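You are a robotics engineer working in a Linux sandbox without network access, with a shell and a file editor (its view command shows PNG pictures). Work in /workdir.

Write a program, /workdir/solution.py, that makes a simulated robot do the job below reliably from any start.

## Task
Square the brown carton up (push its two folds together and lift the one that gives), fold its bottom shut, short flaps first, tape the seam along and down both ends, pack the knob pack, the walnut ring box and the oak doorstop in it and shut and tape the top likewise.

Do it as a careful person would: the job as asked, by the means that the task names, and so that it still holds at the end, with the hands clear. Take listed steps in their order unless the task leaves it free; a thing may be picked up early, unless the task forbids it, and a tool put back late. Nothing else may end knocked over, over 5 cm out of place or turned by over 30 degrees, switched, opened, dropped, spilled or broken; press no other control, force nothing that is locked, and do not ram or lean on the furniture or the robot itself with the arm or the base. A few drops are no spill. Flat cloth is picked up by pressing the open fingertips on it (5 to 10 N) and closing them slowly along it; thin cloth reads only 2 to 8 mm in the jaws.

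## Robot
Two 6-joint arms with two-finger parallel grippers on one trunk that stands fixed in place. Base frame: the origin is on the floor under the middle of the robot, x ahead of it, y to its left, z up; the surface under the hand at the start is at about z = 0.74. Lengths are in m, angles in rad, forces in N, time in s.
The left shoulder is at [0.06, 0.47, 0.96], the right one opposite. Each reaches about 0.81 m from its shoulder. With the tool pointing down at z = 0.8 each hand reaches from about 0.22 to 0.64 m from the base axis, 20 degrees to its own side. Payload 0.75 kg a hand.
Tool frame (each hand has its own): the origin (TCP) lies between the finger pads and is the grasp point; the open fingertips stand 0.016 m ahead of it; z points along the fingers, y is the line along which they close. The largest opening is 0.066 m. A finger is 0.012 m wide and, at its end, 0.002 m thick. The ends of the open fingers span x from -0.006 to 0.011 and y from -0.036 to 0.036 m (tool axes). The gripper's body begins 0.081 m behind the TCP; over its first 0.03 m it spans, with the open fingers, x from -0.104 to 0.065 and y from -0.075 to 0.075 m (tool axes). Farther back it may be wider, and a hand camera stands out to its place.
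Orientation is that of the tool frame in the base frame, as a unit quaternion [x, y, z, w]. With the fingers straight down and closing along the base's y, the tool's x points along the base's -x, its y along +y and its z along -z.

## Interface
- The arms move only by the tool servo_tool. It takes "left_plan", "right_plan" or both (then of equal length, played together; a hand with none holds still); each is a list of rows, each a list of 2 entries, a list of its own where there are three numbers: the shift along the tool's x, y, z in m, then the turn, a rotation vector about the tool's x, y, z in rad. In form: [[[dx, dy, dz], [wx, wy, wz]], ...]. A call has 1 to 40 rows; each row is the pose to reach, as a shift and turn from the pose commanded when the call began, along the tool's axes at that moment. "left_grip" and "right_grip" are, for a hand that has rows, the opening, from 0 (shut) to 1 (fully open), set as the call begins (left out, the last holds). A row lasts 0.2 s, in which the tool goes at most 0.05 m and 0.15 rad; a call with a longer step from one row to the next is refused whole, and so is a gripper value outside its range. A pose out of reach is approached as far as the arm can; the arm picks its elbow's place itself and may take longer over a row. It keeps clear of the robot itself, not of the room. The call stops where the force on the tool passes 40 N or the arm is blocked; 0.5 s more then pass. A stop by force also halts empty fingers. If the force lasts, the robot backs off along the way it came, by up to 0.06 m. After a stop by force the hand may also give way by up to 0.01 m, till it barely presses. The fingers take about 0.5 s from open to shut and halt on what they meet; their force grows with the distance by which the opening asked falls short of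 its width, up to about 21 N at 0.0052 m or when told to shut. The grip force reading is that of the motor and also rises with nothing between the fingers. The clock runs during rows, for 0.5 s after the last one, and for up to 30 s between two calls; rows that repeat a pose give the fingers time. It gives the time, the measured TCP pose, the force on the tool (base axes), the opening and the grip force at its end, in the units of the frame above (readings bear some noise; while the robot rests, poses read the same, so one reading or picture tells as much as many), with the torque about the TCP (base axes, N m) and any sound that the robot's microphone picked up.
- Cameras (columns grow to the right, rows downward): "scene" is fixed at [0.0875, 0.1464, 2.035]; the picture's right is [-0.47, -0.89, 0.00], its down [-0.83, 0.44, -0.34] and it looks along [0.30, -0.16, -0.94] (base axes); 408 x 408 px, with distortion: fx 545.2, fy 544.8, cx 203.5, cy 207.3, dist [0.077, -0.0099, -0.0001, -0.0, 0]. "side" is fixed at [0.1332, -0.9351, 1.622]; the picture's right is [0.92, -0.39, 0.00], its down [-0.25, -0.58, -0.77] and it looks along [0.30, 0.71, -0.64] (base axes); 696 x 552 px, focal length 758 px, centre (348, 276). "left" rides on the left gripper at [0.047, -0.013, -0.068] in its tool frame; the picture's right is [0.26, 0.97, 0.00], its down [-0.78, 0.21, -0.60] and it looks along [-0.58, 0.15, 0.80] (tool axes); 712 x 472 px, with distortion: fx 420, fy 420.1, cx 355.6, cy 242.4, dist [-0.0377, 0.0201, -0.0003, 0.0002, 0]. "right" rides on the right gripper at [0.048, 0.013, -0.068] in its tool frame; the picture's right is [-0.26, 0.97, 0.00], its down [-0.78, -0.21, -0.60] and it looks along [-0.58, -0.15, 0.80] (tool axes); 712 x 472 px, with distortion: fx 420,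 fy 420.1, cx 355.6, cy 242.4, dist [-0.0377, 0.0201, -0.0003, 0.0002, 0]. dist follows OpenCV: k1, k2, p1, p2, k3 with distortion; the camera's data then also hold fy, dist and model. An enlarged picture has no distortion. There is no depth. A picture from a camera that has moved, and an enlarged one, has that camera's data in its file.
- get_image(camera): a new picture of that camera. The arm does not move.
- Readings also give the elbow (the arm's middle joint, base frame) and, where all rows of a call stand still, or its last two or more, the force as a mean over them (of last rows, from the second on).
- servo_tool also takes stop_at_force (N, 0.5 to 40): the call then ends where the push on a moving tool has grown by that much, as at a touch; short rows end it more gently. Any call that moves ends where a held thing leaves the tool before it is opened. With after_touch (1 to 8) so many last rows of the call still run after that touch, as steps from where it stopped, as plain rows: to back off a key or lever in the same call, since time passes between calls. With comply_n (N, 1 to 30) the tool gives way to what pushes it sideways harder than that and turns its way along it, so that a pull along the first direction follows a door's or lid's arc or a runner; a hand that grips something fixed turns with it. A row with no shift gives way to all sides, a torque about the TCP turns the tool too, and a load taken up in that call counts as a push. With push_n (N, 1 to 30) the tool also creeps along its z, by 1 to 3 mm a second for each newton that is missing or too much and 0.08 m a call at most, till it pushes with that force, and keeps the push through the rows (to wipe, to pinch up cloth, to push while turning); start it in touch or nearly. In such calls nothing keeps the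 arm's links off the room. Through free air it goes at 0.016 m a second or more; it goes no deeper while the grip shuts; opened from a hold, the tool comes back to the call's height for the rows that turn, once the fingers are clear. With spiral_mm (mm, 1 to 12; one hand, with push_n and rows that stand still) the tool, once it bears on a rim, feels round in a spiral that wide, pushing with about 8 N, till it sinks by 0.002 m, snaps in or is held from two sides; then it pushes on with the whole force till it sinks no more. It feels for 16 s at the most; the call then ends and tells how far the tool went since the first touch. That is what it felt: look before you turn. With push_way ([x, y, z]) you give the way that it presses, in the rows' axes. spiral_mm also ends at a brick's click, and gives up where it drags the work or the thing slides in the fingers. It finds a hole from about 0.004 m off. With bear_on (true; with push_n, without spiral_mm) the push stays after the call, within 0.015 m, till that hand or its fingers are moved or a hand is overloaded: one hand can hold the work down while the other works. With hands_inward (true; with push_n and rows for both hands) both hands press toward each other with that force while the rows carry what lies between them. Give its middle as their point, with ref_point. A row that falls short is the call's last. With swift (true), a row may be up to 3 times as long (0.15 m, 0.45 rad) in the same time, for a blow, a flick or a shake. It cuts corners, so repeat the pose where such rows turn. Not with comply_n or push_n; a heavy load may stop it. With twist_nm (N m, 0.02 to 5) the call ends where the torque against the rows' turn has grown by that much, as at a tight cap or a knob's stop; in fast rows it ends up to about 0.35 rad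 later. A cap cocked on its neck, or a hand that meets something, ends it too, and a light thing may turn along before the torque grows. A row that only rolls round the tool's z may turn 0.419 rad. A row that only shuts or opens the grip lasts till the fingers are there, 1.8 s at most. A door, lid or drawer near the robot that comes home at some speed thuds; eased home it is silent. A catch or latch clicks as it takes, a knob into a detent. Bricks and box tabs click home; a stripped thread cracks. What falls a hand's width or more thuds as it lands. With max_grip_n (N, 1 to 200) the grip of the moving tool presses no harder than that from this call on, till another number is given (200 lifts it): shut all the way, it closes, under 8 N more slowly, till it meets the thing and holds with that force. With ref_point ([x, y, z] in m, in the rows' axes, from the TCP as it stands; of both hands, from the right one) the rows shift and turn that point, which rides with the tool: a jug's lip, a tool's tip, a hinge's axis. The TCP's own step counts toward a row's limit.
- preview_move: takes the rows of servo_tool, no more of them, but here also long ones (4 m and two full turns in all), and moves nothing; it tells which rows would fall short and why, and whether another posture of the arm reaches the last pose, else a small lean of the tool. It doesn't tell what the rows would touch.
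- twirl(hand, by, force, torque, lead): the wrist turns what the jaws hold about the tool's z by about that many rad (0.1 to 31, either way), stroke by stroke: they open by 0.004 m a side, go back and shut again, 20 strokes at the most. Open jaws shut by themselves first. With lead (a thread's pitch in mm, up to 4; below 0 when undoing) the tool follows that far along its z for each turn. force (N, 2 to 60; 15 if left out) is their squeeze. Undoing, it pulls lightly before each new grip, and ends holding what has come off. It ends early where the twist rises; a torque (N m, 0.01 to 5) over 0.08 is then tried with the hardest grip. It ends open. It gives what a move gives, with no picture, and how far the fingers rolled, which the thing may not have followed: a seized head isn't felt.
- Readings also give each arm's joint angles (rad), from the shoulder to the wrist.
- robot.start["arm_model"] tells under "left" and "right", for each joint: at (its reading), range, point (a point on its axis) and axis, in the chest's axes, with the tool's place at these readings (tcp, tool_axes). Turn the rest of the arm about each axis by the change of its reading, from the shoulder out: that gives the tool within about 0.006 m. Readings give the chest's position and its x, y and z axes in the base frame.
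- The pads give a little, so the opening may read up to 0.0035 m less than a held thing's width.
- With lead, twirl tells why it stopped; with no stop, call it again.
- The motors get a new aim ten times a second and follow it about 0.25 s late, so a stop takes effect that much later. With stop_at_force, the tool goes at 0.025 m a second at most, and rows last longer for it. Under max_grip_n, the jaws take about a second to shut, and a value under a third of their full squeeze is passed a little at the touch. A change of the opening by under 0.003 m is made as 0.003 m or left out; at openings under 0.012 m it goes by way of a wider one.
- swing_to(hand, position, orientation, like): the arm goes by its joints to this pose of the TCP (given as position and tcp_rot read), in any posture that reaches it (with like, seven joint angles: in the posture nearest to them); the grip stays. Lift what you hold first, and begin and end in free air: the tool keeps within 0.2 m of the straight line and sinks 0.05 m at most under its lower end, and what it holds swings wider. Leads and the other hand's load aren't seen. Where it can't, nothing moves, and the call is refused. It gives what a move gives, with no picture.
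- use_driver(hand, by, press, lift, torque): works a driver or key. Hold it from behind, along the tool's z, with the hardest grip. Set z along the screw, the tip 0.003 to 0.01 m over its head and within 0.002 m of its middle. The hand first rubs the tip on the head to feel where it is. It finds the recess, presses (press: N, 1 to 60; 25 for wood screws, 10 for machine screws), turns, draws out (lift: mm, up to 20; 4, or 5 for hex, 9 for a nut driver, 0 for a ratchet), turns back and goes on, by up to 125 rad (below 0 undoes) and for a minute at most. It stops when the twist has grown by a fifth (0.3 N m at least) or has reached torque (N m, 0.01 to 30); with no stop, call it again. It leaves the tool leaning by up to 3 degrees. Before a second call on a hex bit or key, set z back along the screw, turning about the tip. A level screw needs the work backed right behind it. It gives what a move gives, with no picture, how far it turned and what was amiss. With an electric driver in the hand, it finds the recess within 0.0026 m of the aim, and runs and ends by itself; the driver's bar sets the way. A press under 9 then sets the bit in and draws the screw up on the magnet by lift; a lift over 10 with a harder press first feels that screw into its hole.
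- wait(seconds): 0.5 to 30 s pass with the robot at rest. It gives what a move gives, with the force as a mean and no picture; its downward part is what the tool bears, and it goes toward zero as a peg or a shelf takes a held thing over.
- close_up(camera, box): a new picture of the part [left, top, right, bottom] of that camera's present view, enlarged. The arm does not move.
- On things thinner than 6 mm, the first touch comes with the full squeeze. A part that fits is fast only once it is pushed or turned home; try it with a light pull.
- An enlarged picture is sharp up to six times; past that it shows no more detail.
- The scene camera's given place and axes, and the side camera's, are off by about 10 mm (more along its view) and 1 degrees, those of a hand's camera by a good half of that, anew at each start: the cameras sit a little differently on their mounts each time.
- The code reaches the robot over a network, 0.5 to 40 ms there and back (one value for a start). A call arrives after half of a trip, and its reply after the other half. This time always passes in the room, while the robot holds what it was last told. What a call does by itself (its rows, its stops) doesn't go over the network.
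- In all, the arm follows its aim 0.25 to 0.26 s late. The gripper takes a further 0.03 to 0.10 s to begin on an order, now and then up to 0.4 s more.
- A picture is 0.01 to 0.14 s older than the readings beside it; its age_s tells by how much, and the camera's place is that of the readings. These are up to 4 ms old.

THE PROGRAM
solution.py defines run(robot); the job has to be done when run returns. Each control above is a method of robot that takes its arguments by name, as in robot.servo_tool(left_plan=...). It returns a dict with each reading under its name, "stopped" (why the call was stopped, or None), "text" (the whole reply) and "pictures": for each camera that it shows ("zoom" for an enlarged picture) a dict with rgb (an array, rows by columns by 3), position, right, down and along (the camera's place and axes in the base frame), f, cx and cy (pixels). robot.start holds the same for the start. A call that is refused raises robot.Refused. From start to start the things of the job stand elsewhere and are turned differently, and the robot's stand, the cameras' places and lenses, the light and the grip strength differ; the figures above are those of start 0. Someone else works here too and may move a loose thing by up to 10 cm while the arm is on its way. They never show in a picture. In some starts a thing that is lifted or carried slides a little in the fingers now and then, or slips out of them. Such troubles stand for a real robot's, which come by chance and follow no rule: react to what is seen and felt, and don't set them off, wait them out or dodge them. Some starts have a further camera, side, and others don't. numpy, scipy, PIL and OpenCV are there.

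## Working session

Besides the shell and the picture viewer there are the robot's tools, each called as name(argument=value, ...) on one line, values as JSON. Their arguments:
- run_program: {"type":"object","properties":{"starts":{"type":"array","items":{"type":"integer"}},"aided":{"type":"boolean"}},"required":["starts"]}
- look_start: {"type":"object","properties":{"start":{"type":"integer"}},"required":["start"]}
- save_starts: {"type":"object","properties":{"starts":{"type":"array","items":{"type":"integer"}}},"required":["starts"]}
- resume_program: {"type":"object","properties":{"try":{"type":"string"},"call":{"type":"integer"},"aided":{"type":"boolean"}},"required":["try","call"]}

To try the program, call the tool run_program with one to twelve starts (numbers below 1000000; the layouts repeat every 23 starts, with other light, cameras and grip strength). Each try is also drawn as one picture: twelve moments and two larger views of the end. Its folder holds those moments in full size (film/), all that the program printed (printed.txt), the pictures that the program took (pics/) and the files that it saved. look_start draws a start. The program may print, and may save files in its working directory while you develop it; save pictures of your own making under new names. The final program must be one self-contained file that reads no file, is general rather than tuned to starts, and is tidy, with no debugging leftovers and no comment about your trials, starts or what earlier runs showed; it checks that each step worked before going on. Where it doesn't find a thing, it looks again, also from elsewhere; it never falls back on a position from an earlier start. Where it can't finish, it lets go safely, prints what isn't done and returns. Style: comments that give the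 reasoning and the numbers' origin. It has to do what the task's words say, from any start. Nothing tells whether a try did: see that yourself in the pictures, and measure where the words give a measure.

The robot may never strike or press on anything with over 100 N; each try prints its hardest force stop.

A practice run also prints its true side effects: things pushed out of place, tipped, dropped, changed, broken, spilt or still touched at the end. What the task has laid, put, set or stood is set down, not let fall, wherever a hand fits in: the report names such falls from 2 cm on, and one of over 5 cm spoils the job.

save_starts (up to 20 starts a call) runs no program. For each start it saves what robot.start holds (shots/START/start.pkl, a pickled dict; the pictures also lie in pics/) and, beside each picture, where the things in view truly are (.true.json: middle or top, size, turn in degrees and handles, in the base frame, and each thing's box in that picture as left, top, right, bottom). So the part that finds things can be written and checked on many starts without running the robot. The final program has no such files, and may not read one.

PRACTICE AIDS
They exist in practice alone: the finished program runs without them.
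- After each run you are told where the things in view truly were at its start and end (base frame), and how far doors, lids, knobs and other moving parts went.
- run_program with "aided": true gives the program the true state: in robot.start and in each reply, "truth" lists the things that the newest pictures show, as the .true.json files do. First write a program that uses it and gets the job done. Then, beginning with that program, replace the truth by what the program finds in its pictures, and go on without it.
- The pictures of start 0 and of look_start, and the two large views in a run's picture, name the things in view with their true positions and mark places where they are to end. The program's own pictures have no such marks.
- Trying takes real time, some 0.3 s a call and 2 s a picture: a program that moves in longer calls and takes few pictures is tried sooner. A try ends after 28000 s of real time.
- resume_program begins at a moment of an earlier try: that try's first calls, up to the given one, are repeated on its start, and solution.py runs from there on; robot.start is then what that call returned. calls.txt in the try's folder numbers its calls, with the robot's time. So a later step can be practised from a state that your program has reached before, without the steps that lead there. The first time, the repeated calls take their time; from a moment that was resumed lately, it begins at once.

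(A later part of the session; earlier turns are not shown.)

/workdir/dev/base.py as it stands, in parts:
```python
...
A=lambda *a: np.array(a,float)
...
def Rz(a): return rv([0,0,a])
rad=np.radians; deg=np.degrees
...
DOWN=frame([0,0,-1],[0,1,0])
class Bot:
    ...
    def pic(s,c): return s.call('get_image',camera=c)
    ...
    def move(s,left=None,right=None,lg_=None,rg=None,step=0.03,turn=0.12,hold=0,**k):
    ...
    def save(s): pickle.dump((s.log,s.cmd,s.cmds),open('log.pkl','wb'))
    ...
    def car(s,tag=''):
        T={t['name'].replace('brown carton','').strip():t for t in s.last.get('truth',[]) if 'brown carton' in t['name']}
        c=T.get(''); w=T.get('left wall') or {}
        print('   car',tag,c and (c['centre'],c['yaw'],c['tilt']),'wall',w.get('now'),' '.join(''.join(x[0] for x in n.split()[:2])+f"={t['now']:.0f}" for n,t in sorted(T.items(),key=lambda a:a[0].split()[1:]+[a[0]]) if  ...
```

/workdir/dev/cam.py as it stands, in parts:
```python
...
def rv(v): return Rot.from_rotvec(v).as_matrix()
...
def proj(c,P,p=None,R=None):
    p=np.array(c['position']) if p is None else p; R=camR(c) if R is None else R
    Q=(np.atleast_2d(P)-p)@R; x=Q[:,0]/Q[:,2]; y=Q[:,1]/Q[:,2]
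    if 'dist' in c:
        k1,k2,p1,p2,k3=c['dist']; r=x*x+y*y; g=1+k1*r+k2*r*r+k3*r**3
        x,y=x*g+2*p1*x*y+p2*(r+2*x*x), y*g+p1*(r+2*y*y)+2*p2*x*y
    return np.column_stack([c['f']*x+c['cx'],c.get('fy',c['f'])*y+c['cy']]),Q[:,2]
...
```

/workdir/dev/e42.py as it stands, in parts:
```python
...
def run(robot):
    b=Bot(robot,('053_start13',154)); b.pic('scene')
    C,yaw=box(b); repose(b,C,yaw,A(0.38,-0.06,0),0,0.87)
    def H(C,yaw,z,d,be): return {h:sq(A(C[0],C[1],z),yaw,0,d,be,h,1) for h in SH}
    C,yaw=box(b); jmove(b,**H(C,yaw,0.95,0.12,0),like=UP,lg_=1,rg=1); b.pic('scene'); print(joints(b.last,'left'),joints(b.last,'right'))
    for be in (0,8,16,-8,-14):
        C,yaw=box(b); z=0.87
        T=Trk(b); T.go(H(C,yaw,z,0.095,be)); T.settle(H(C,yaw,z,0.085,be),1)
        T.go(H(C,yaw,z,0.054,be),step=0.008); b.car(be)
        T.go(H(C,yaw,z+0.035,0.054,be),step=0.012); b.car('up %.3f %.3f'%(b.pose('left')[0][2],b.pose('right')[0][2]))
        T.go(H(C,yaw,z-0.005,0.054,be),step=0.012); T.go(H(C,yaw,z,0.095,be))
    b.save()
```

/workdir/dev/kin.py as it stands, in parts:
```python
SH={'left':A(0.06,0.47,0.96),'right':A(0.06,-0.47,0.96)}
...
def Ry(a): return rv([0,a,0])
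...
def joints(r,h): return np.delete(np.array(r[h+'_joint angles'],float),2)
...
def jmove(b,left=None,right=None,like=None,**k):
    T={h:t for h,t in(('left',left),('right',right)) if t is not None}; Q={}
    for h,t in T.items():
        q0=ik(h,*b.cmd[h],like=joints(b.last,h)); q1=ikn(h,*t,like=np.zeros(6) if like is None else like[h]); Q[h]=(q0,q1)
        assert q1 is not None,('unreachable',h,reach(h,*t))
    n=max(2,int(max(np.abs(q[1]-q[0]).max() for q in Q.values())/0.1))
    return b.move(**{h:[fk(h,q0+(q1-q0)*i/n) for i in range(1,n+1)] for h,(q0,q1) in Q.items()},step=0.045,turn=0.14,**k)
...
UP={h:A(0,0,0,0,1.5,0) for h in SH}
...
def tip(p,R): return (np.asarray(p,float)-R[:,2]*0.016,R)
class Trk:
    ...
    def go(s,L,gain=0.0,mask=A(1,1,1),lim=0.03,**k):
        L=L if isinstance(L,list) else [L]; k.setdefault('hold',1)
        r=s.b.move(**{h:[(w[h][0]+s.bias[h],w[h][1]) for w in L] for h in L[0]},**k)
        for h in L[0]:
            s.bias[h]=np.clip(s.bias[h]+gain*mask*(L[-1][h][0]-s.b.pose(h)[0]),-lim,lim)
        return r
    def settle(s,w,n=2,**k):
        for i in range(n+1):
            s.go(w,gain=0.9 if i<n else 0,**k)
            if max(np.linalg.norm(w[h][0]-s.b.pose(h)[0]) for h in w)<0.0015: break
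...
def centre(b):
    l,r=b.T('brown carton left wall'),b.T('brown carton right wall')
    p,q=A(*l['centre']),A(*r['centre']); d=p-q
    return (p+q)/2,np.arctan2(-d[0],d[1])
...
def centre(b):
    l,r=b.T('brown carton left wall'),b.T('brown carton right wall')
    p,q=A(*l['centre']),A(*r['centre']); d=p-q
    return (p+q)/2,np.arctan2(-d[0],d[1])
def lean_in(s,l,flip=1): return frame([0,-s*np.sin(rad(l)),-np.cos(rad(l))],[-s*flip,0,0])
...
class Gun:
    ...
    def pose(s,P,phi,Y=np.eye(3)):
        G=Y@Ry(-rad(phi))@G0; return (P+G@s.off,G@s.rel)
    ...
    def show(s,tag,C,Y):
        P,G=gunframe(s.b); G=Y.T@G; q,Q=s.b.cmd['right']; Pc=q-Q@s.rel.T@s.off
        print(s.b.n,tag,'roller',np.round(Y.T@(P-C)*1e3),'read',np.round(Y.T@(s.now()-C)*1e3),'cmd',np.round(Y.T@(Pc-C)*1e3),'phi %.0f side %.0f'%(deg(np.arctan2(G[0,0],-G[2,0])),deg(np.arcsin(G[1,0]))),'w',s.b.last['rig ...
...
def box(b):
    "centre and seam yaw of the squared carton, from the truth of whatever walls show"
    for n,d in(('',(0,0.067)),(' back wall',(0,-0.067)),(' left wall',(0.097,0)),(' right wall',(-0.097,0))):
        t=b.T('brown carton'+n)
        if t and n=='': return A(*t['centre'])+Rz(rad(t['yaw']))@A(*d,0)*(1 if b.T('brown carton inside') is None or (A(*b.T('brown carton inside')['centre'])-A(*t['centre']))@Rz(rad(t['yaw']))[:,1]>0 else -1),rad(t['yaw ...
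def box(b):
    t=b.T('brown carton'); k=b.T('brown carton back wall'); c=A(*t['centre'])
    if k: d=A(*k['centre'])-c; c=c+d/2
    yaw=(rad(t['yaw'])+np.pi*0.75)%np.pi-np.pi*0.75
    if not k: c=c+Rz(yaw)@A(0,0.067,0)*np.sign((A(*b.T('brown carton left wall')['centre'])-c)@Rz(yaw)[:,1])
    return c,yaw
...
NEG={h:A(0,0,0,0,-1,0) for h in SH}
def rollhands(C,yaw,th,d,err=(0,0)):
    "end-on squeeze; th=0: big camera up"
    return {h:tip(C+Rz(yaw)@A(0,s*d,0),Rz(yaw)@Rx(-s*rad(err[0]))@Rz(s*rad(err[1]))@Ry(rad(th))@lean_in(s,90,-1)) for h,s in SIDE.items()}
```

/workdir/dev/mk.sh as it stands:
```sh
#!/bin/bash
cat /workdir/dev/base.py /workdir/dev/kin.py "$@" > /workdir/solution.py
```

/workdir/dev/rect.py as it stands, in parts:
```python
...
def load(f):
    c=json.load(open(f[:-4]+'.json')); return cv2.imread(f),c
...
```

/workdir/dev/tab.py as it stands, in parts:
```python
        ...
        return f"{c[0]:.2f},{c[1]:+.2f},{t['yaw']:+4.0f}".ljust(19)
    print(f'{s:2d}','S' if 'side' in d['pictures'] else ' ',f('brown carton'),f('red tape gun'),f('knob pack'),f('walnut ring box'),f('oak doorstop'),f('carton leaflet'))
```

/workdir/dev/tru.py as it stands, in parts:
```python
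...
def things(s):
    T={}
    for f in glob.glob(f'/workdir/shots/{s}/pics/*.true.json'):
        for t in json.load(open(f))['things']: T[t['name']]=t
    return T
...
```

View /workdir/dev/m.png

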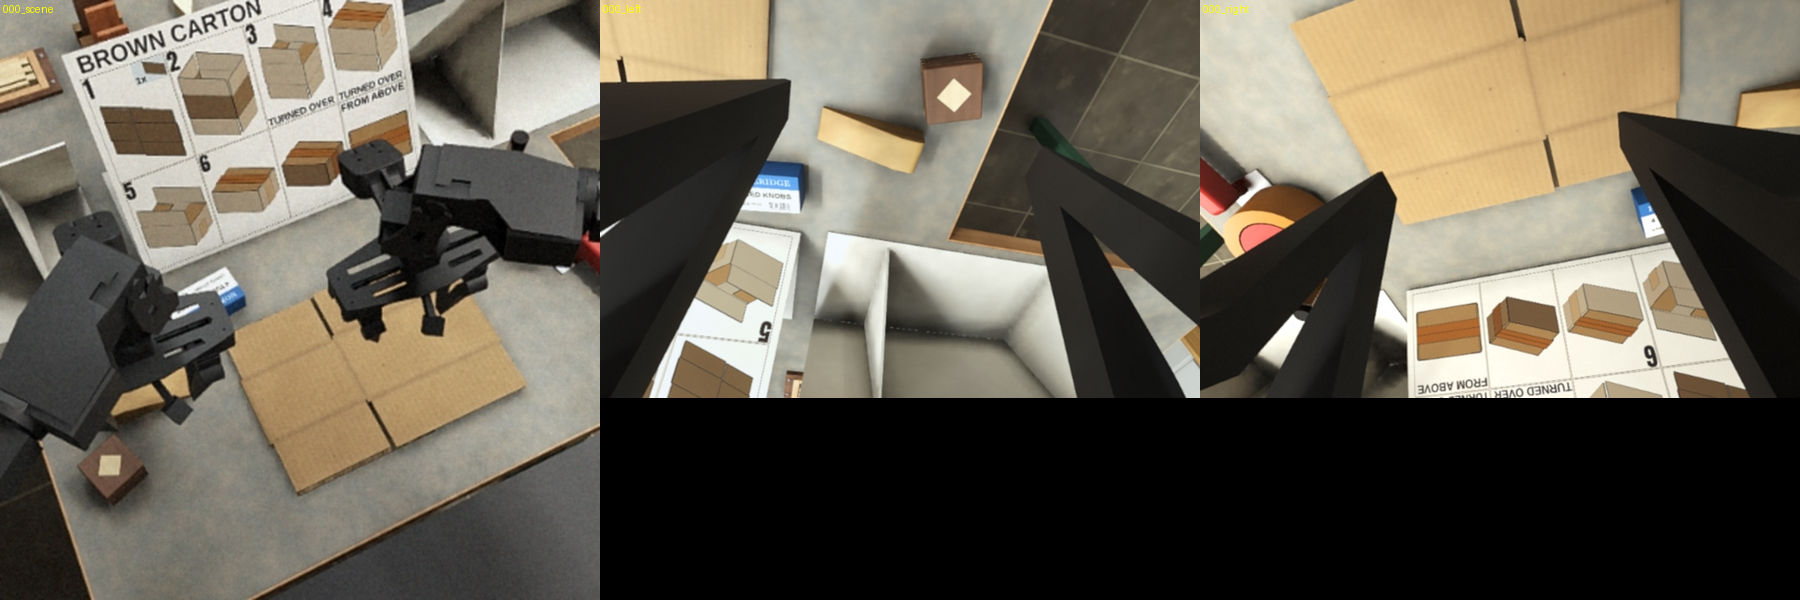

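```bash
cd /workdir; cat >> dev/kin.py <<'E'
ITEM={'knob pack':(0.032,0.010),'walnut ring box':(0.038,0.010),'oak doorstop':(0.027,0.012)}
def itool(yaw,al=15): return Rz(yaw)@Ry(-rad(al))@DOWN
def ipick(b,name,off=0,al=15):
    t=b.T(name); c=A(*t['centre']); y=rad(t['yaw']); per=np.pi/2 if 'ring' in name else np.pi
    ty=(y+rad(-45)+per/2)%per-per/2+rad(45) if per>2 else (y+per/2)%per-per/2
    g=c+Rz(y if 'oak' in name else ty)@A(off,0,0); g[2]=0.74+ITEM[name][0]-ITEM[name][1]; R=itool(ty,al)
    jmove(b,left=tip(g+A(0,0,0.12),R),like=UP,lg_=1)
    T=Trk(b); T.settle({'left':tip(g+A(0,0,0.035),R)},1); T.settle({'left':tip(g,R)},1,step=0.012)
    b.move(left=b.cmd['left'],lg_=0,hold=3); p,R=b.pose('left'); rel=R.T@(A(*b.T(name)['centre'])-p)
    T.go({'left':tip(g+A(0,0,0.08),R)}); print(name,'rel',rel,b.T(name),b.last['left_grip_width'],b.last['left_wrist_force'])
    return rel
def iplace(b,name,rel,c,yaw,al=15):
    R=itool(yaw,al); p=A(c[0],c[1],b.T(name)['size'][2]/2+0.74)-R@rel
    T=Trk(b); T.settle({'left':(p+A(0,0,0.06),R)},1); T.settle({'left':(p+A(0,0,0.001),R)},1,step=0.012)
    b.move(left=b.cmd['left'],lg_=1,hold=2); T.go({'left':(p+A(0,0,0.1),R)}); print(b.T(name))
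def repose2(b,C,yaw,E,to,z):
    def H(C,yaw,d,z):
        Y=Rz(yaw+np.pi/2); c=A(C[0],C[1],z)
        return {'left':tip(c+Y@A(0,d,0),Y@lean_in(1,30)),'right':tip(c+Y@A(0,-d,0),Rz((yaw+np.pi/2)*0.3)@lean_in(-1,35))}
    jmove(b,**H(C,yaw,0.12,z+0.07),like=UP,lg_=1,rg=0)
    T=Trk(b); T.settle(H(C,yaw,0.12,z),1); T.go(H(C,yaw,0.096,z),step=0.008); b.car('sq')
    T.go([H(C+(E-C)*f,yaw+(to-yaw)*f,0.096,z) for f in np.linspace(0,1,11)[1:]],step=0.01); b.car('turned')
    T.go([H(E,to,0.125,z),H(E,to,0.15,z+0.09)])
E
cat > dev/e45.py <<'E'
START=13
def run(robot):
    b=Bot(robot,('053_start13',154)); b.pic('side')
    r=ipick(b,'walnut ring box'); iplace(b,'walnut ring box',r,(0.52,0.23),0)
    r=ipick(b,'oak doorstop',0.033); iplace(b,'oak doorstop',r,(0.53,0.13),0)
    b.move(left=(A(0.35,0.25,1.0),DOWN)); b.pic('scene')
    C,yaw=box(b); repose2(b,C,yaw,A(0.37,-0.02,0),-np.pi/2,0.878); b.pic('scene')
    C=A(0.37,-0.02,0.83); C=A(*centre(b)[0]); print(C)
    H=lambda z,th,d: rollhands(A(C[0],C[1],z),0,th,d+0.03)
    jmove(b,**H(0.95,90,0.11),like=NEG,lg_=0.35,rg=0.35); print(joints(b.last,'left'),joints(b.last,'right'))
    T=Trk(b); T.go(H(0.85,90,0.09),gain=0.8); T.settle(H(0.828,90,0.082),1); b.show(); b.pic('side')
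    T.go(H(0.828,90,0.054),step=0.006); b.show(); b.car('sq')
    for h in SH: T.bias[h][2]=0.006
    def path(a):
        c,s=np.cos(rad(a)),np.sin(rad(a))
        return H(max(0.832,0.752+0.069*abs(s)+max(0.088*c,-0.074*c)),90-a,0.054)
    T.go(path(0),step=0.01); b.car()
    for k in range(4):
        r=T.go([path(a) for a in np.linspace(45*k,45*k+45,10)[1:]],step=0.015,turn=0.1); b.car(k)
        if r['stopped']: b.save(); return
    T.go(H(0.815,-90,0.054),step=0.005); b.car(); b.show()
    T.go(H(0.82,-90,0.1),step=0.008); b.car()
    T.go(H(0.98,-90,0.14)); b.pic('side'); b.car()
    b.save()
E
dev/mk.sh dev/e45.py
```

```text
(no output)
```

resume_program(try="053_start13", call=154, aided=true)

```text
start 13: the program ran to its end; ended at 349 s after 51 calls; force stops 2, the hardest at 40 N; side effects: none; picture: runs/062_start13/film.png
truly, at the start (base frame, m): brown carton middle [0.39, -0.09, 0.742], turned -90.0 degrees; knob pack middle [0.55, 0.005, 0.756], turned 97.0 degrees; brown carton inside top [0.348, -0.09, 0.808], turned -90.0 degrees; walnut ring box middle [0.393, 0.183, 0.759], turned 20.0 degrees; oak doorstop middle [0.466, 0.117, 0.757], turned 88.0 degrees; brown carton front bottom flap middle [0.309, -0.09, 0.742], turned to 0.0 degrees (shut 90.0, open 0.0); brown carton left bottom flap middle [0.313, -0.06, 0.748], turned to 0.0 degrees (shut 90.0, open 0.0); brown carton back bottom flap middle [0.309, -0.22, 0.75], turned to 0.0 degrees (shut 90.0, open 0.0); brown carton left wall middle [0.39, -0.06, 0.748], turned to 2.0 degrees (shut 90.0, open 0.0); brown carton back wall middle [0.39, -0.22, 0.75], turned to 178.0 degrees (shut 90.0, open 0.0); brown carton left top flap middle [0.467, -0.06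, 0.748], turned to 0.0 degrees (shut 90.0, open 0.0); brown carton front top flap middle [0.471, -0.09, 0.742], turned to 0.0 degrees (shut 90.0, open 0.0); brown carton back top flap middle [0.471, -0.22, 0.75], turned to 0.0 degrees (shut 90.0, open 0.0); red tape gun middle [0.434, -0.461, 0.769], turned 10.0 degrees; carton leaflet middle [0.719, -0.155, 0.873], turned -90.0 degrees
truly, at the end (base frame, m): brown carton middle [0.218, -0.04, 0.854], turned -103.0 degrees; knob pack middle [0.598, 0.008, 0.756], turned 90.0 degrees; brown carton inside top [0.283, -0.055, 0.896], turned -103.0 degrees; walnut ring box middle [0.519, 0.227, 0.759], turned -1.0 degrees; oak doorstop middle [0.531, 0.13, 0.757], turned -2.0 degrees; brown carton back wall middle [0.346, -0.076, 0.854], turned to 93.0 degrees (shut 90.0, open 0.0); brown carton left wall middle [0.304, 0.036, 0.854], turned to 87.0 degrees (shut 90.0, open 0.0); brown carton back top flap middle [0.346, -0.076, 0.773], turned to -0.1 degrees (shut 90.0, open 0.0); brown carton left top flap middle [0.304, 0.036, 0.777], turned to 0.0 degrees (shut 90.0, open 0.0); brown carton right wall middle [0.26, -0.152, 0.854], turned to 87.0 degrees (shut 90.0, open 0.0); brown carton back bottom flap middle [0.314, -0.069, 0.902], turned to 90.2 degrees (shut 90.0, open 0.0); brown carton right bottom flap middle [0.269, -0.12, 0.898], turned to 89.9 degrees (shut 90.0, open 0.0); brown carton left bottom flap middle [0.295, 0.005, 0.898], turned to 89.9 degrees (shut 90.0, open 0.0); brown carton right top flap middle [0.26, -0.152, 0.777], turned to -0.0 degrees (shut 90.0, open 0.0); brown carton front bottom flap middle [0.25, -0.047, 0.902], turned to 90.2 degrees (shut 90.0, open 0.0); brown carton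 front top flap middle [0.218, -0.04, 0.773], turned to 0.9 degrees (shut 90.0, open 0.0)
truly, parts that move: brown carton front bottom flap turns from 90 (shut) to 0 (open) degrees: 0 at the start, 0 to 90.3 on the way, 90.2 at the end; brown carton left bottom flap turns from 90 (shut) to 0 (open) degrees: 0 at the start, 0 to 90 on the way, 89.9 at the end; brown carton back bottom flap turns from 90 (shut) to 0 (open) degrees: 0 at the start, 0 to 90.4 on the way, 90.2 at the end; brown carton left wall turns from 90 (shut) to 0 (open) degrees: 2 at the start, 2 to 87 on the way, 87 at the end; brown carton back wall turns from 90 (shut) to 0 (open) degrees: 178 at the start, 93 to 178 on the way, 93 at the end; brown carton left top flap turns from 90 (shut) to 0 (open) degrees: 0 at the start, 0 to 0 on the way, 0 at the end; brown carton front top flap turns from 90 (shut) to 0 (open) degrees: 0 at the start, 0 to 1.6 on the way, 0.9 at the end; brown carton back top flap turns from 90 (shut) to 0 (open) degrees: 0 at the start, -0.1 to 0.2 on the way, -0.1 at the end
wall 87.0 bb=90 fb=90 lb=90 rb=90 bt=0 ft=1 lt=0
  REACH left  row 1 (row 1: joint 6 at its end (1 is at the shoulder); short by 0.016 m and 0.105 rad)
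[ 0.369  -0.0375  0.855 ]
[ 0.464  0.438  2.117 -1.161 -1.346  2.082] [ 0.337  0.829  1.754  1.731  1.48  -1.037]
  STOP stopped in row 4 (right hand): the force on the tool passed its limit at 40 N (the readings are from after the stop); the commanded pose is now the measured one
  STOP stopped in row 5 (left hand): the force on the tool passed its limit at 40 N (the readings are from after the stop); the commanded pose is now the measured one
194  l p[0.374 0.09  0.817] e[ 8.  7. 10.] r[-0.6  0.1  1.1] F[-3.7, 8.0, 15.3] w0.0232
194  r p[ 0.358 -0.175  0.833] e[-1.  0. -2.] r[-0.4  0.5  0.2] F[-2.2, -1.5, 3.4] w0.0232
196  l p[0.38  0.067 0.818] e[14. 11. 10.] r[-0.6 -0.3  1.8] F[-2.7, 10.1, 15.5] w0.0232
196  r p[ 0.359 -0.147  0.833] e[-0.  1. -1.] r[-0.1  0.2  0.3] F[-2.7, -1.7, 3.2] w0.0232
   car sq ([0.224, -0.045, 0.854], -100.0, 90) wall 87.0 bb=90 fb=90 lb=90 rb=90 bt=-0 ft=1 lt=0
   car  ([0.224, -0.045, 0.854], -100.0, 90) wall 87.0 bb=90 fb=90 lb=90 rb=90 bt=-0 ft=1 lt=0
   car 0 ([0.219, -0.041, 0.854], -102.0, 90) wall 87.0 bb=90 fb=90 lb=90 rb=90 bt=-0 ft=1 lt=0
   car 1 ([0.218, -0.04, 0.854], -103.0, 90) wall 87.0 bb=90 fb=90 lb=90 rb=90 bt=-0 ft=1 lt=0
  REACH right row 3 (row 3: joint 6 at its end (1 is at the shoulder); short by 0.004 m and 0.105 rad)
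   car 2 ([0.218, -0.04, 0.854], -103.0, 90) wall 87.0 bb=90 fb=90 lb=90 rb=90 bt=-0 ft=1 lt=0
  REACH right row 1 (row 1: joint 6 at its end (1 is at the shoulder); short by 0.002 m and 0.087 rad)
   car 3 ([0.218, -0.04, 0.854], -103.0, 90) wall 87.0 bb=90 fb=90 lb=90 rb=90 bt=-0 ft=1 lt=0
  REACH right row 1 (row 1: joint 6 at its end (1 is at the shoulder); short by 0.002 m and 0.122 rad)
   car  ([0.218, -0.04, 0.854], -103.0, 90) wall 87.0 bb=90 fb=90 lb=90 rb=90 bt=-0 ft=1 lt=0
202  l p[0.363 0.058 0.838] e[-2.  3. 17.] r[ 0.7 75.   0.6] F[-0.5, 0.6, -1.2] w0.0232
202  r p[ 0.36  -0.146  0.837] e[0. 0. 0.] r[0. 0. 0.] F[-2.8, -1.0, 0.7] w0.0232
  REACH right row 1 (row 1: joint 6 at its end (1 is at the shoulder); short by 0.004 m and 0.122 rad)
   car  ([0.218, -0.04, 0.854], -103.0, 90) wall 87.0 bb=90 fb=90 lb=90 rb=90 bt=-0 ft=1 lt=0
  REACH right row 1 (row 1: joint 6 at its end (1 is at the shoulder); short by 0.012 m and 0.105 rad)
   car  ([0.218, -0.04, 0.854], -103.0, 90) wall 87.0 bb=90 fb=90 lb=90 rb=90 bt=-0 ft=1 lt=0
```

View /workdir/runs/062_start13/film.png

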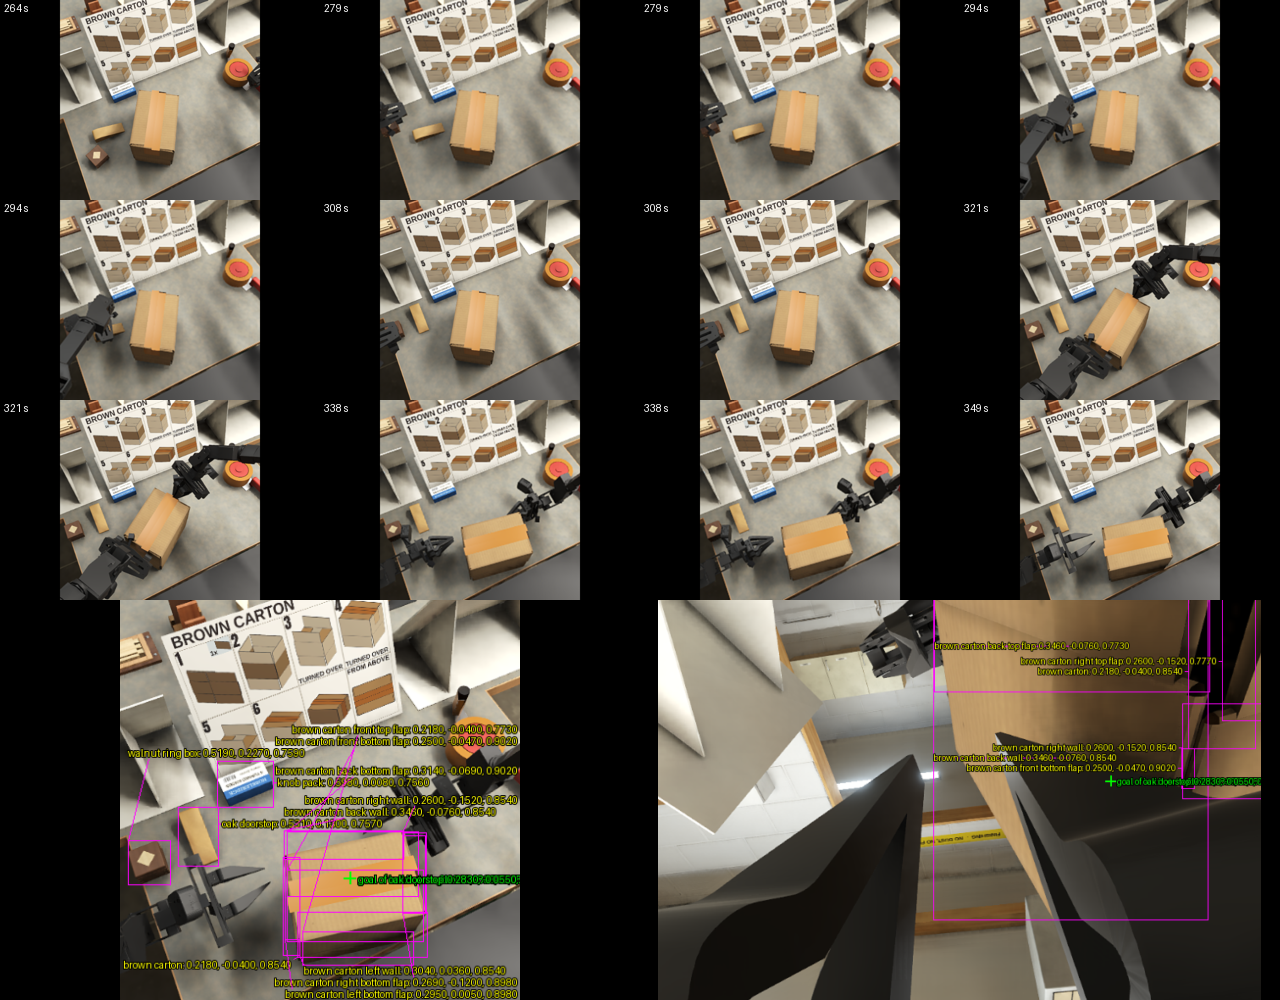

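```bash
cd /workdir; head -14 runs/062_start13/printed.txt | cut -c1-330; tail -n +154 runs/062_start13/calls.txt | cut -c1-150 | head -45
```

```text
walnut ring box rel [0.0021 0.0021 0.0238] {'name': 'walnut ring box', 'centre': [0.386, 0.192, 0.827], 'size': [0.054, 0.054, 0.038], 'yaw': 20.0, 'tilt': 1, 'foot_top_z': [0.807, 0.847]} 0.0528 [0.1, -0.5, -3.7]
{'name': 'walnut ring box', 'centre': [0.519, 0.227, 0.759], 'size': [0.054, 0.054, 0.038], 'yaw': -1.0, 'tilt': 0, 'foot_top_z': [0.74, 0.778]}
oak doorstop rel [ 0.031  -0.0005  0.0046] {'name': 'oak doorstop', 'centre': [0.461, 0.121, 0.821], 'size': [0.11, 0.038, 0.034], 'yaw': 88.0, 'tilt': 2, 'foot_top_z': [0.803, 0.839]} 0.0372 [-1.4, 0.2, -3.7]
{'name': 'oak doorstop', 'centre': [0.531, 0.13, 0.757], 'size': [0.11, 0.038, 0.034], 'yaw': -2.0, 'tilt': 0, 'foot_top_z': [0.74, 0.774]}
   car sq ([0.341, -0.093, 0.854], -30.0, 90) wall 87.0 bb=90 fb=90 lb=90 rb=90 bt=0 ft=2 lt=0
  REACH left  row 10 (row 10: joint 6 at its end (1 is at the shoulder); short by 0.008 m and 0.07 rad)
   car turned ([0.314, -0.072, 0.855], -55.0, 90) wall 87.0 bb=90 fb=90 lb=90 rb=90 bt=0 ft=1 lt=0
  REACH left  row 1 (row 1: joint 6 at its end (1 is at the shoulder); short by 0.016 m and 0.105 rad)
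[ 0.369  -0.0375  0.855 ]
[ 0.464  0.438  2.117 -1.161 -1.346  2.082] [ 0.337  0.829  1.754  1.731  1.48  -1.037]
  STOP stopped in row 4 (right hand): the force on the tool passed its limit at 40 N (the readings are from after the stop); the commanded pose is now the measured one
  STOP stopped in row 5 (left hand): the force on the tool passed its limit at 40 N (the readings are from after the stop); the commanded pose is now the measured one
194  l p[0.374 0.09  0.817] e[ 8.  7. 10.] r[-0.6  0.1  1.1] F[-3.7, 8.0, 15.3] w0.0232
194  r p[ 0.358 -0.175  0.833] e[-1.  0. -2.] r[-0.4  0.5  0.2] F[-2.2, -1.5, 3.4] w0.0232
154 266.0 s servo_tool
155 266.0 s get_image
156 269.4 s servo_tool
157 270.7 s servo_tool
158 271.7 s servo_tool
159 273.0 s servo_tool
160 273.9 s servo_tool
161 275.5 s servo_tool
162 276.8 s servo_tool
163 278.6 s servo_tool
164 279.5 s servo_tool
165 281.3 s servo_tool
166 282.2 s servo_tool
167 283.6 s servo_tool
168 285.1 s servo_tool
169 288.9 s servo_tool
170 290.2 s servo_tool
171 291.1 s servo_tool
172 292.5 s servo_tool
173 294.0 s servo_tool
174 295.4 s servo_tool
175 298.7 s servo_tool
176 299.6 s servo_tool
177 301.4 s servo_tool
178 302.3 s servo_tool
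179 304.1 s servo_tool
180 305.6 s servo_tool
181 308.2 s servo_tool
182 308.2 s get_image
183 314.4 s servo_tool
184 315.7 s servo_tool
185 316.7 s servo_tool
186 318.0 s servo_tool
187 320.6 s servo_tool
188 321.3 s servo_tool
189 321.4 s get_image
190 330.0 s servo_tool
191 332.8 s servo_tool
192 334.1 s servo_tool
193 335.7 s servo_tool
194 336.6 s servo_tool
195 336.6 s get_image
196 338.4 s servo_tool
197 339.9 s servo_tool
198 342.5 s servo_tool
```

```bash
cd /workdir
cat dev/cam.py dev/tru.py; python3 - <<'E'
import pickle
s=pickle.load(open('/workdir/shots/13/start.pkl','rb'))
print(s.keys())
for k,p in s['pictures'].items(): print(k,{a:(b if a!='rgb' else b.shape) for a,b in p.items()})
print(s['arm_model'])
E
```

```text
import numpy as np, cv2, itertools
from scipy.spatial.transform import Rotation as Rot
from scipy.optimize import least_squares
np.set_printoptions(precision=4, suppress=True, linewidth=200)
def rv(v): return Rot.from_rotvec(v).as_matrix()
def lg(R): return Rot.from_matrix(R).as_rotvec()
def ortho(R):
    u,_,v=np.linalg.svd(R); return u@v
def camR(c): return ortho(np.column_stack([c['right'],c['down'],c['along']]))
def proj(c,P,p=None,R=None):
    p=np.array(c['position']) if p is None else p; R=camR(c) if R is None else R
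    Q=(np.atleast_2d(P)-p)@R; x=Q[:,0]/Q[:,2]; y=Q[:,1]/Q[:,2]
    if 'dist' in c:
        k1,k2,p1,p2,k3=c['dist']; r=x*x+y*y; g=1+k1*r+k2*r*r+k3*r**3
        x,y=x*g+2*p1*x*y+p2*(r+2*x*x), y*g+p1*(r+2*y*y)+2*p2*x*y
    return np.column_stack([c['f']*x+c['cx'],c.get('fy',c['f'])*y+c['cy']]),Q[:,2]
def ray(c,uv,R=None):
    R=camR(c) if R is None else R
    K=np.array([[c['f'],0,c['cx']],[0,c.get('fy',c['f']),c['cy']],[0,0,1]])
    n=cv2.undistortPoints(np.array(uv,float).reshape(-1,1,2),K,np.array(c.get('dist',np.zeros(5)),float)).reshape(-1,2)
    return np.column_stack([n,np.ones(len(n))])@R.T
def onz(c,uv,z,p=None,R=None):
    p=np.array(c['position']) if p is None else p; d=ray(c,uv,R); return p+d*((z-p[2])/d[:,2])[:,None]
S=np.array(list(itertools.product([-.5,.5],repeat=3)))
def corners(t,yaw=None):
    if 'size' in t and 'centre' in t: return np.array(t['centre'])+(S*t['size'])@rv([0,0,np.radians(t['yaw'])]).T
    if 'centre' not in t or yaw is None: return None
    n=t['name']; L=0.190 if ('front' in n or 'back' in n) else 0.130
    sz=[L,0.096,0.004] if 'wall' in n else [L-0.006,0.065,0.004]
    return np.array(t['centre'])+(S*sz)@rv([0,0,np.radians(yaw)]).T
def fitcam(c,things,shape,yaw,prior=(0.02,0.1),verbose=False,skip=()):
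    H,W=shape[:2]; p0=np.array(c['position']); R0=camR(c); obs=[]
    for t in things:
        C=corners(t,yaw)
        if C is None or 'box' not in t or any(k in t['name'] for k in skip): continue
        uv,z=proj(c,C)
        if z.min()<0.03 or np.abs(uv-[W/2,H/2]).max()>W*0.9: continue
        b=np.array(t['box'],float); ok=np.array([b[0]>1,b[1]>1,b[2]<W-2,b[3]<H-2])
        obs.append((C,b,ok,t['name']))
    def res(x):
        o=[]
        for C,b,ok,_ in obs:
            uv,_z=proj(c,C,p0+x[:3],rv(x[3:])@R0); o+=list((np.r_[uv.min(0),uv.max(0)]-b)[ok])
        return np.r_[o,x[:3]/prior[0],x[3:]/prior[1]]
    s=least_squares(res,np.zeros(6),loss='soft_l1',f_scale=1.5)
    r=s.fun[:-6]
    if verbose:
        for C,b,ok,n in obs:
            uv,_=proj(c,C,p0+s.x[:3],rv(s.x[3:])@R0); print(n,np.round((np.r_[uv.min(0),uv.max(0)]-b)*ok,1))
    cov=np.linalg.inv(s.jac.T@s.jac)
    return p0+s.x[:3],rv(s.x[3:])@R0,s.x,len(r),np.median(np.abs(r)) if len(r) else 0,np.sqrt(np.diag(cov))
import json,glob,pickle
def things(s):
    T={}
    for f in glob.glob(f'/workdir/shots/{s}/pics/*.true.json'):
        for t in json.load(open(f))['things']: T[t['name']]=t
    return T
if __name__=='__main__':
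    for s in range(23):
        T=things(s)
        d=pickle.load(open(f'/workdir/shots/{s}/start.pkl','rb'))
        print(s,list(d['pictures']), d['chest position'], d['arm_model']['left']['point'][1], d['pictures']['scene']['position'], d['pictures']['scene']['rgb'].shape)
        for n,t in T.items():
            if 'flap' in n or 'wall' in n: continue
            print('    ',n,t.get('centre',t.get('top')),t.get('size'),t.get('yaw'),t.get('handles',''))
dict_keys(['stopped', 'text', 'time_s', 'left_position', 'left_tcp_rot', 'left_wrist_force', 'left_torque', 'left_grip_width', 'left_grasp_force', 'left_joint angles', 'left_elbow', 'right_position', 'right_tcp_rot', 'right_wrist_force', 'right_torque', 'right_grip_width', 'right_grasp_force', 'right_joint angles', 'right_elbow', 'chest position', 'chest axes', 'pictures', 'arm_model'])
scene {'position': array([0.0659, 0.1064, 1.6705]), 'right': array([-0.447 , -0.8945,  0.    ]), 'down': array([-0.7964,  0.398 , -0.4554]), 'along': array([ 0.4074, -0.2036, -0.8903]), 'f': 535.9, 'cx': 203.5, 'cy': 207.3, 'fy': 535.6, 'dist': array([ 0.077 , -0.0099, -0.0001, -0.    ,  0.    ]), 'model': 'radial', 'age_s': 0.084, 'rgb': (408, 408, 3)}
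right {'position': array([ 0.2803, -0.1199,  1.075 ]), 'right': array([ 0.2502,  0.968 , -0.0204]), 'down': array([ 0.7855, -0.1905,  0.5888]), 'along': array([ 0.566 , -0.1633, -0.808 ]), 'f': 420.0, 'cx': 355.6, 'cy': 242.4, 'fy': 420.1, 'dist': array([-0.0377,  0.0201, -0.0003,  0.0002,  0.    ]), 'model': 'radial', 'age_s': 0.104, 'rgb': (472, 712, 3)}
left {'position': array([0.2901, 0.0941, 1.1002]), 'right': array([-0.2543,  0.9669,  0.0219]), 'down': array([0.7847, 0.1931, 0.589 ]), 'along': array([ 0.5653,  0.1669, -0.8079]), 'f': 420.0, 'cx': 355.6, 'cy': 242.4, 'fy': 420.1, 'dist': array([-0.0377,  0.0201, -0.0003,  0.0002,  0.    ]), 'model': 'radial', 'age_s': 0.086, 'rgb': (472, 712, 3)}
side {'position': array([-0.1565,  1.2019,  1.7204]), 'right': array([-0.9279, -0.3728,  0.    ]), 'down': array([-0.2075,  0.5165, -0.8308]), 'along': array([ 0.3097, -0.7709, -0.5566]), 'f': 758.3, 'cx': 348.0, 'cy': 276.0, 'age_s': 0.101, 'rgb': (552, 696, 3)}
{'left': {'at': [0.91822, 0.35483, 0.0, 1.17914, 0.00017, 1.63153, 0.9142], 'range': [[-3.05433, 3.05433], [-1.81514, 1.22173], [0.0, 0.0], [0.03491, 3.10669], [-3.05433, 3.05433], [-1.8326, 2.19911], [-3.05433, 3.05433]], 'point': [[0.06, 0.47, -0.0481], [0.06, 0.47, 0.0], [0.06, 0.47, 0.0], [0.1572, 0.3428, 0.2606], [0.2786, 0.184, 0.268], [0.3393, 0.1046, 0.2717], [0.3377, 0.1066, 0.1669]], 'axis': [[0.0, 0.0, -1.0], [0.7945, 0.6073, 0.0], [0.0, 0.0, 0.0], [0.7945, 0.6073, 0.0], [-0.6069, 0.794, -0.0368], [0.7945, 0.6073, -0.0001], [0.0146, -0.0189, 0.9997]], 'slides': [False, False, False, False, False, False, False], 'tcp': [0.3364, 0.1084, 0.072], 'tool_axes': [[-0.9999, 0.0031, 0.0138], [0.0034, 0.9998, 0.0188], [-0.0138, 0.0189, -0.9997]]}, 'right': {'at': [0.89972, 0.26005, 0.0, 1.40447, 0.00035, 1.49994,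 0.89535], 'range': [[-3.05433, 3.05433], [-1.81514, 1.22173], [0.0, 0.0], [0.03491, 3.10669], [-3.05433, 3.05433], [-1.8326, 2.19911], [-3.05433, 3.05433]], 'point': [[0.06, -0.47, -0.048], [0.06, -0.47, 0.0], [0.06, -0.47, 0.0], [0.1437, -0.3645, 0.2746], [0.2676, -0.2086, 0.2559], [0.3295, -0.1306, 0.2466], [0.328, -0.1325, 0.1418]], 'axis': [[0.0, 0.0, 1.0], [-0.7831, 0.6218, 0.0], [0.0, 0.0, 0.0], [-0.7831, 0.6218, 0.0], [0.6191, 0.7797, -0.0935], [-0.7831, 0.6219, 0.0004], [-0.0145, -0.0175, -0.9997]], 'slides': [False, False, False, False, False, False, False], 'tcp': [0.3267, -0.1341, 0.0469], 'tool_axes': [[-0.9999, -0.0035, 0.0137], [-0.0037, 0.9998, -0.0175], [-0.0137, -0.0175, -0.9998]]}}
```

```bash
cd /workdir; cat > dev/t7.py <<'E'
import sys; sys.path.insert(0,'/workdir/dev')
from cam import *; from tru import things; import pickle
def outl(T):
    L=[]
    c=T.get('brown carton')
    if c:
        R=rv([0,0,np.radians(c['yaw'])]); L.append(np.array([c['centre'][0],c['centre'][1],0.75])+np.array([[-.095,-.113,0],[.225,-.113,0],[.225,.113,0],[-.095,.113,0]])@R.T)
    for n in('knob pack','walnut ring box','oak doorstop'):
        t=T.get(n)
        if t:
            R=rv([0,0,np.radians(t['yaw'])]); s=np.array(t['size'])/2
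            L.append(np.array(t['centre'])+np.array([[-1,-1,1 if 'oak' not in n else -.8],[1,-1,1],[1,1,1],[-1,1,1 if 'oak' not in n else -.8]])*s@R.T)
    return L
if __name__=='__main__':
  ims=[]
  for s in range(23):
    d=pickle.load(open(f'/workdir/shots/{s}/start.pkl','rb')); c=d['pictures']['scene']; print(s,c['position'],c['along'],c['f'],c['rgb'].shape,'side' in d['pictures'],d['chest position'],d['arm_model']['left']['point'][1])
    if s in map(int,sys.argv[1:]):
        for h in('left','right'):
            c=d['pictures'][h]; im=c['rgb'][...,::-1].copy()
            for P in outl(things(s)):
                Q=np.vstack([np.linspace(P[i],P[(i+1)%4],10) for i in range(4)]); uv,z=proj(c,Q)
                if z.min()>0.05: cv2.polylines(im,[np.int32(uv)],True,(0,255,0),1)
            cv2.putText(im,f'{s}{h}',(5,20),0,0.7,(0,255,255),2); ims.append(cv2.resize(im,None,fx=0.62,fy=0.62,interpolation=cv2.INTER_AREA))
  cv2.imwrite('/workdir/dev/m.png',np.vstack([np.hstack(ims[i:i+4]) for i in range(0,len(ims),4)]))
E
python3 dev/t7.py 13 0 1 2 3 4 5 6
```

```text
0 [0.0875 0.1464 2.035 ] [ 0.2996 -0.1574 -0.941 ] 545.2 (408, 408, 3) True [0.0001, -0.0, 0.9599] [0.06, 0.47, 0.0]
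1 [ 0.1783 -0.0614  1.7106] [ 0.282  -0.012  -0.9593] 517.8 (408, 408, 3) True [0.0001, 0.0001, 0.9599] [0.06, 0.47, 0.0]
2 [-0.1037  0.0999  2.0248] [ 0.3969 -0.1198 -0.91  ] 545.2 (408, 408, 3) True [-0.0001, 0.0002, 0.9599] [0.06, 0.47, 0.0]
3 [0.1648 0.0566 1.6389] [ 0.3571 -0.1431 -0.923 ] 479.3 (408, 408, 3) True [-0.0001, 0.0001, 0.9599] [0.06, 0.47, 0.0]
4 [ 0.2694 -0.0068  1.6866] [ 0.2143 -0.0649 -0.9746] 471.4 (408, 408, 3) True [0.0, -0.0, 0.96] [0.06, 0.47, 0.0]
5 [ 0.1294 -0.0522  1.7002] [ 0.299  -0.0309 -0.9537] 502.7 (408, 408, 3) True [0.0, -0.0001, 0.9602] [0.06, 0.47, 0.0]
6 [ 0.2069 -0.1656  1.7592] [ 0.1334 -0.0619 -0.9891] 388.4 (408, 408, 3) True [-0.0001, 0.0, 0.96] [0.06, 0.47, 0.0]
7 [0.1941 0.1115 1.7012] [ 0.2131 -0.297  -0.9308] 465.9 (408, 408, 3) True [0.0, -0.0, 0.9601] [0.06, 0.47, 0.0]
8 [ 0.0703 -0.2171  1.7231] [ 0.297   0.0356 -0.9542] 494.1 (408, 408, 3) True [0.0001, 0.0001, 0.96] [0.06, 0.47, 0.0]
9 [ 0.2311 -0.0122  1.6811] [ 0.3173 -0.2008 -0.9268] 472.6 (408, 408, 3) True [0.0001, -0.0001, 0.9602] [0.06, 0.47, 0.0]
10 [0.2607 0.016  1.6761] [ 0.2202 -0.2529 -0.9421] 491.7 (408, 408, 3) True [0.0, -0.0, 0.96] [0.06, 0.47, 0.0]
11 [0.2191 0.1382 1.6872] [ 0.2578 -0.2854 -0.9231] 456.8 (408, 408, 3) True [0.0001, 0.0, 0.96] [0.06, 0.47, 0.0]
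12 [ 0.1066 -0.1221  1.6835] [ 0.3113  0.0125 -0.9502] 532.7 (408, 408, 3) True [0.0, -0.0, 0.9601] [0.06, 0.47, 0.0]
13 [0.0659 0.1064 1.6705] [ 0.4074 -0.2036 -0.8903] 535.9 (408, 408, 3) True [0.0001, -0.0001, 0.96] [0.06, 0.47, 0.0]
14 [0.306  0.0618 1.7264] [ 0.1569 -0.2274 -0.9611] 433.7 (408, 408, 3) True [0.0001, -0.0, 0.9599] [0.06, 0.47, 0.0]
15 [0.2695 0.1619 1.6596] [ 0.2241 -0.3414 -0.9128] 472.2 (408, 408, 3) True [0.0, -0.0, 0.96] [0.06, 0.47, 0.0]
16 [ 0.0148 -0.1911  2.0352] [ 0.2947  0.0131 -0.9555] 545.2 (408, 408, 3) True [-0.0, -0.0, 0.9602] [0.06, 0.47, 0.0]
17 [ 0.1102 -0.4938  2.0085] [ 0.2838  0.2445 -0.9272] 545.2 (408, 408, 3) True [-0.0002, 0.0, 0.9599] [0.06, 0.47, 0.0]
18 [-0.0314  0.1507  2.0128] [ 0.372  -0.1499 -0.9161] 545.2 (408, 408, 3) True [-0.0, 0.0001, 0.9598] [0.06, 0.47, 0.0]
19 [ 0.2791 -0.0441  1.7173] [ 0.1858 -0.0222 -0.9823] 481.7 (408, 408, 3) True [-0.0001, 0.0002, 0.9602] [0.06, 0.47, 0.0]
20 [0.2317 0.094  1.7102] [ 0.2711 -0.2469 -0.9303] 467.4 (408, 408, 3) True [0.0002, -0.0001, 0.96] [0.06, 0.47, 0.0]
21 [-0.1034 -0.0951  2.0057] [ 0.3868 -0.0534 -0.9206] 545.2 (408, 408, 3) True [0.0, 0.0, 0.9601] [0.06, 0.47, 0.0]
22 [0.186  0.1326 1.6981] [ 0.3128 -0.2807 -0.9074] 426.4 (408, 408, 3) True [0.0001, 0.0001, 0.96] [0.06, 0.47, 0.0]
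```

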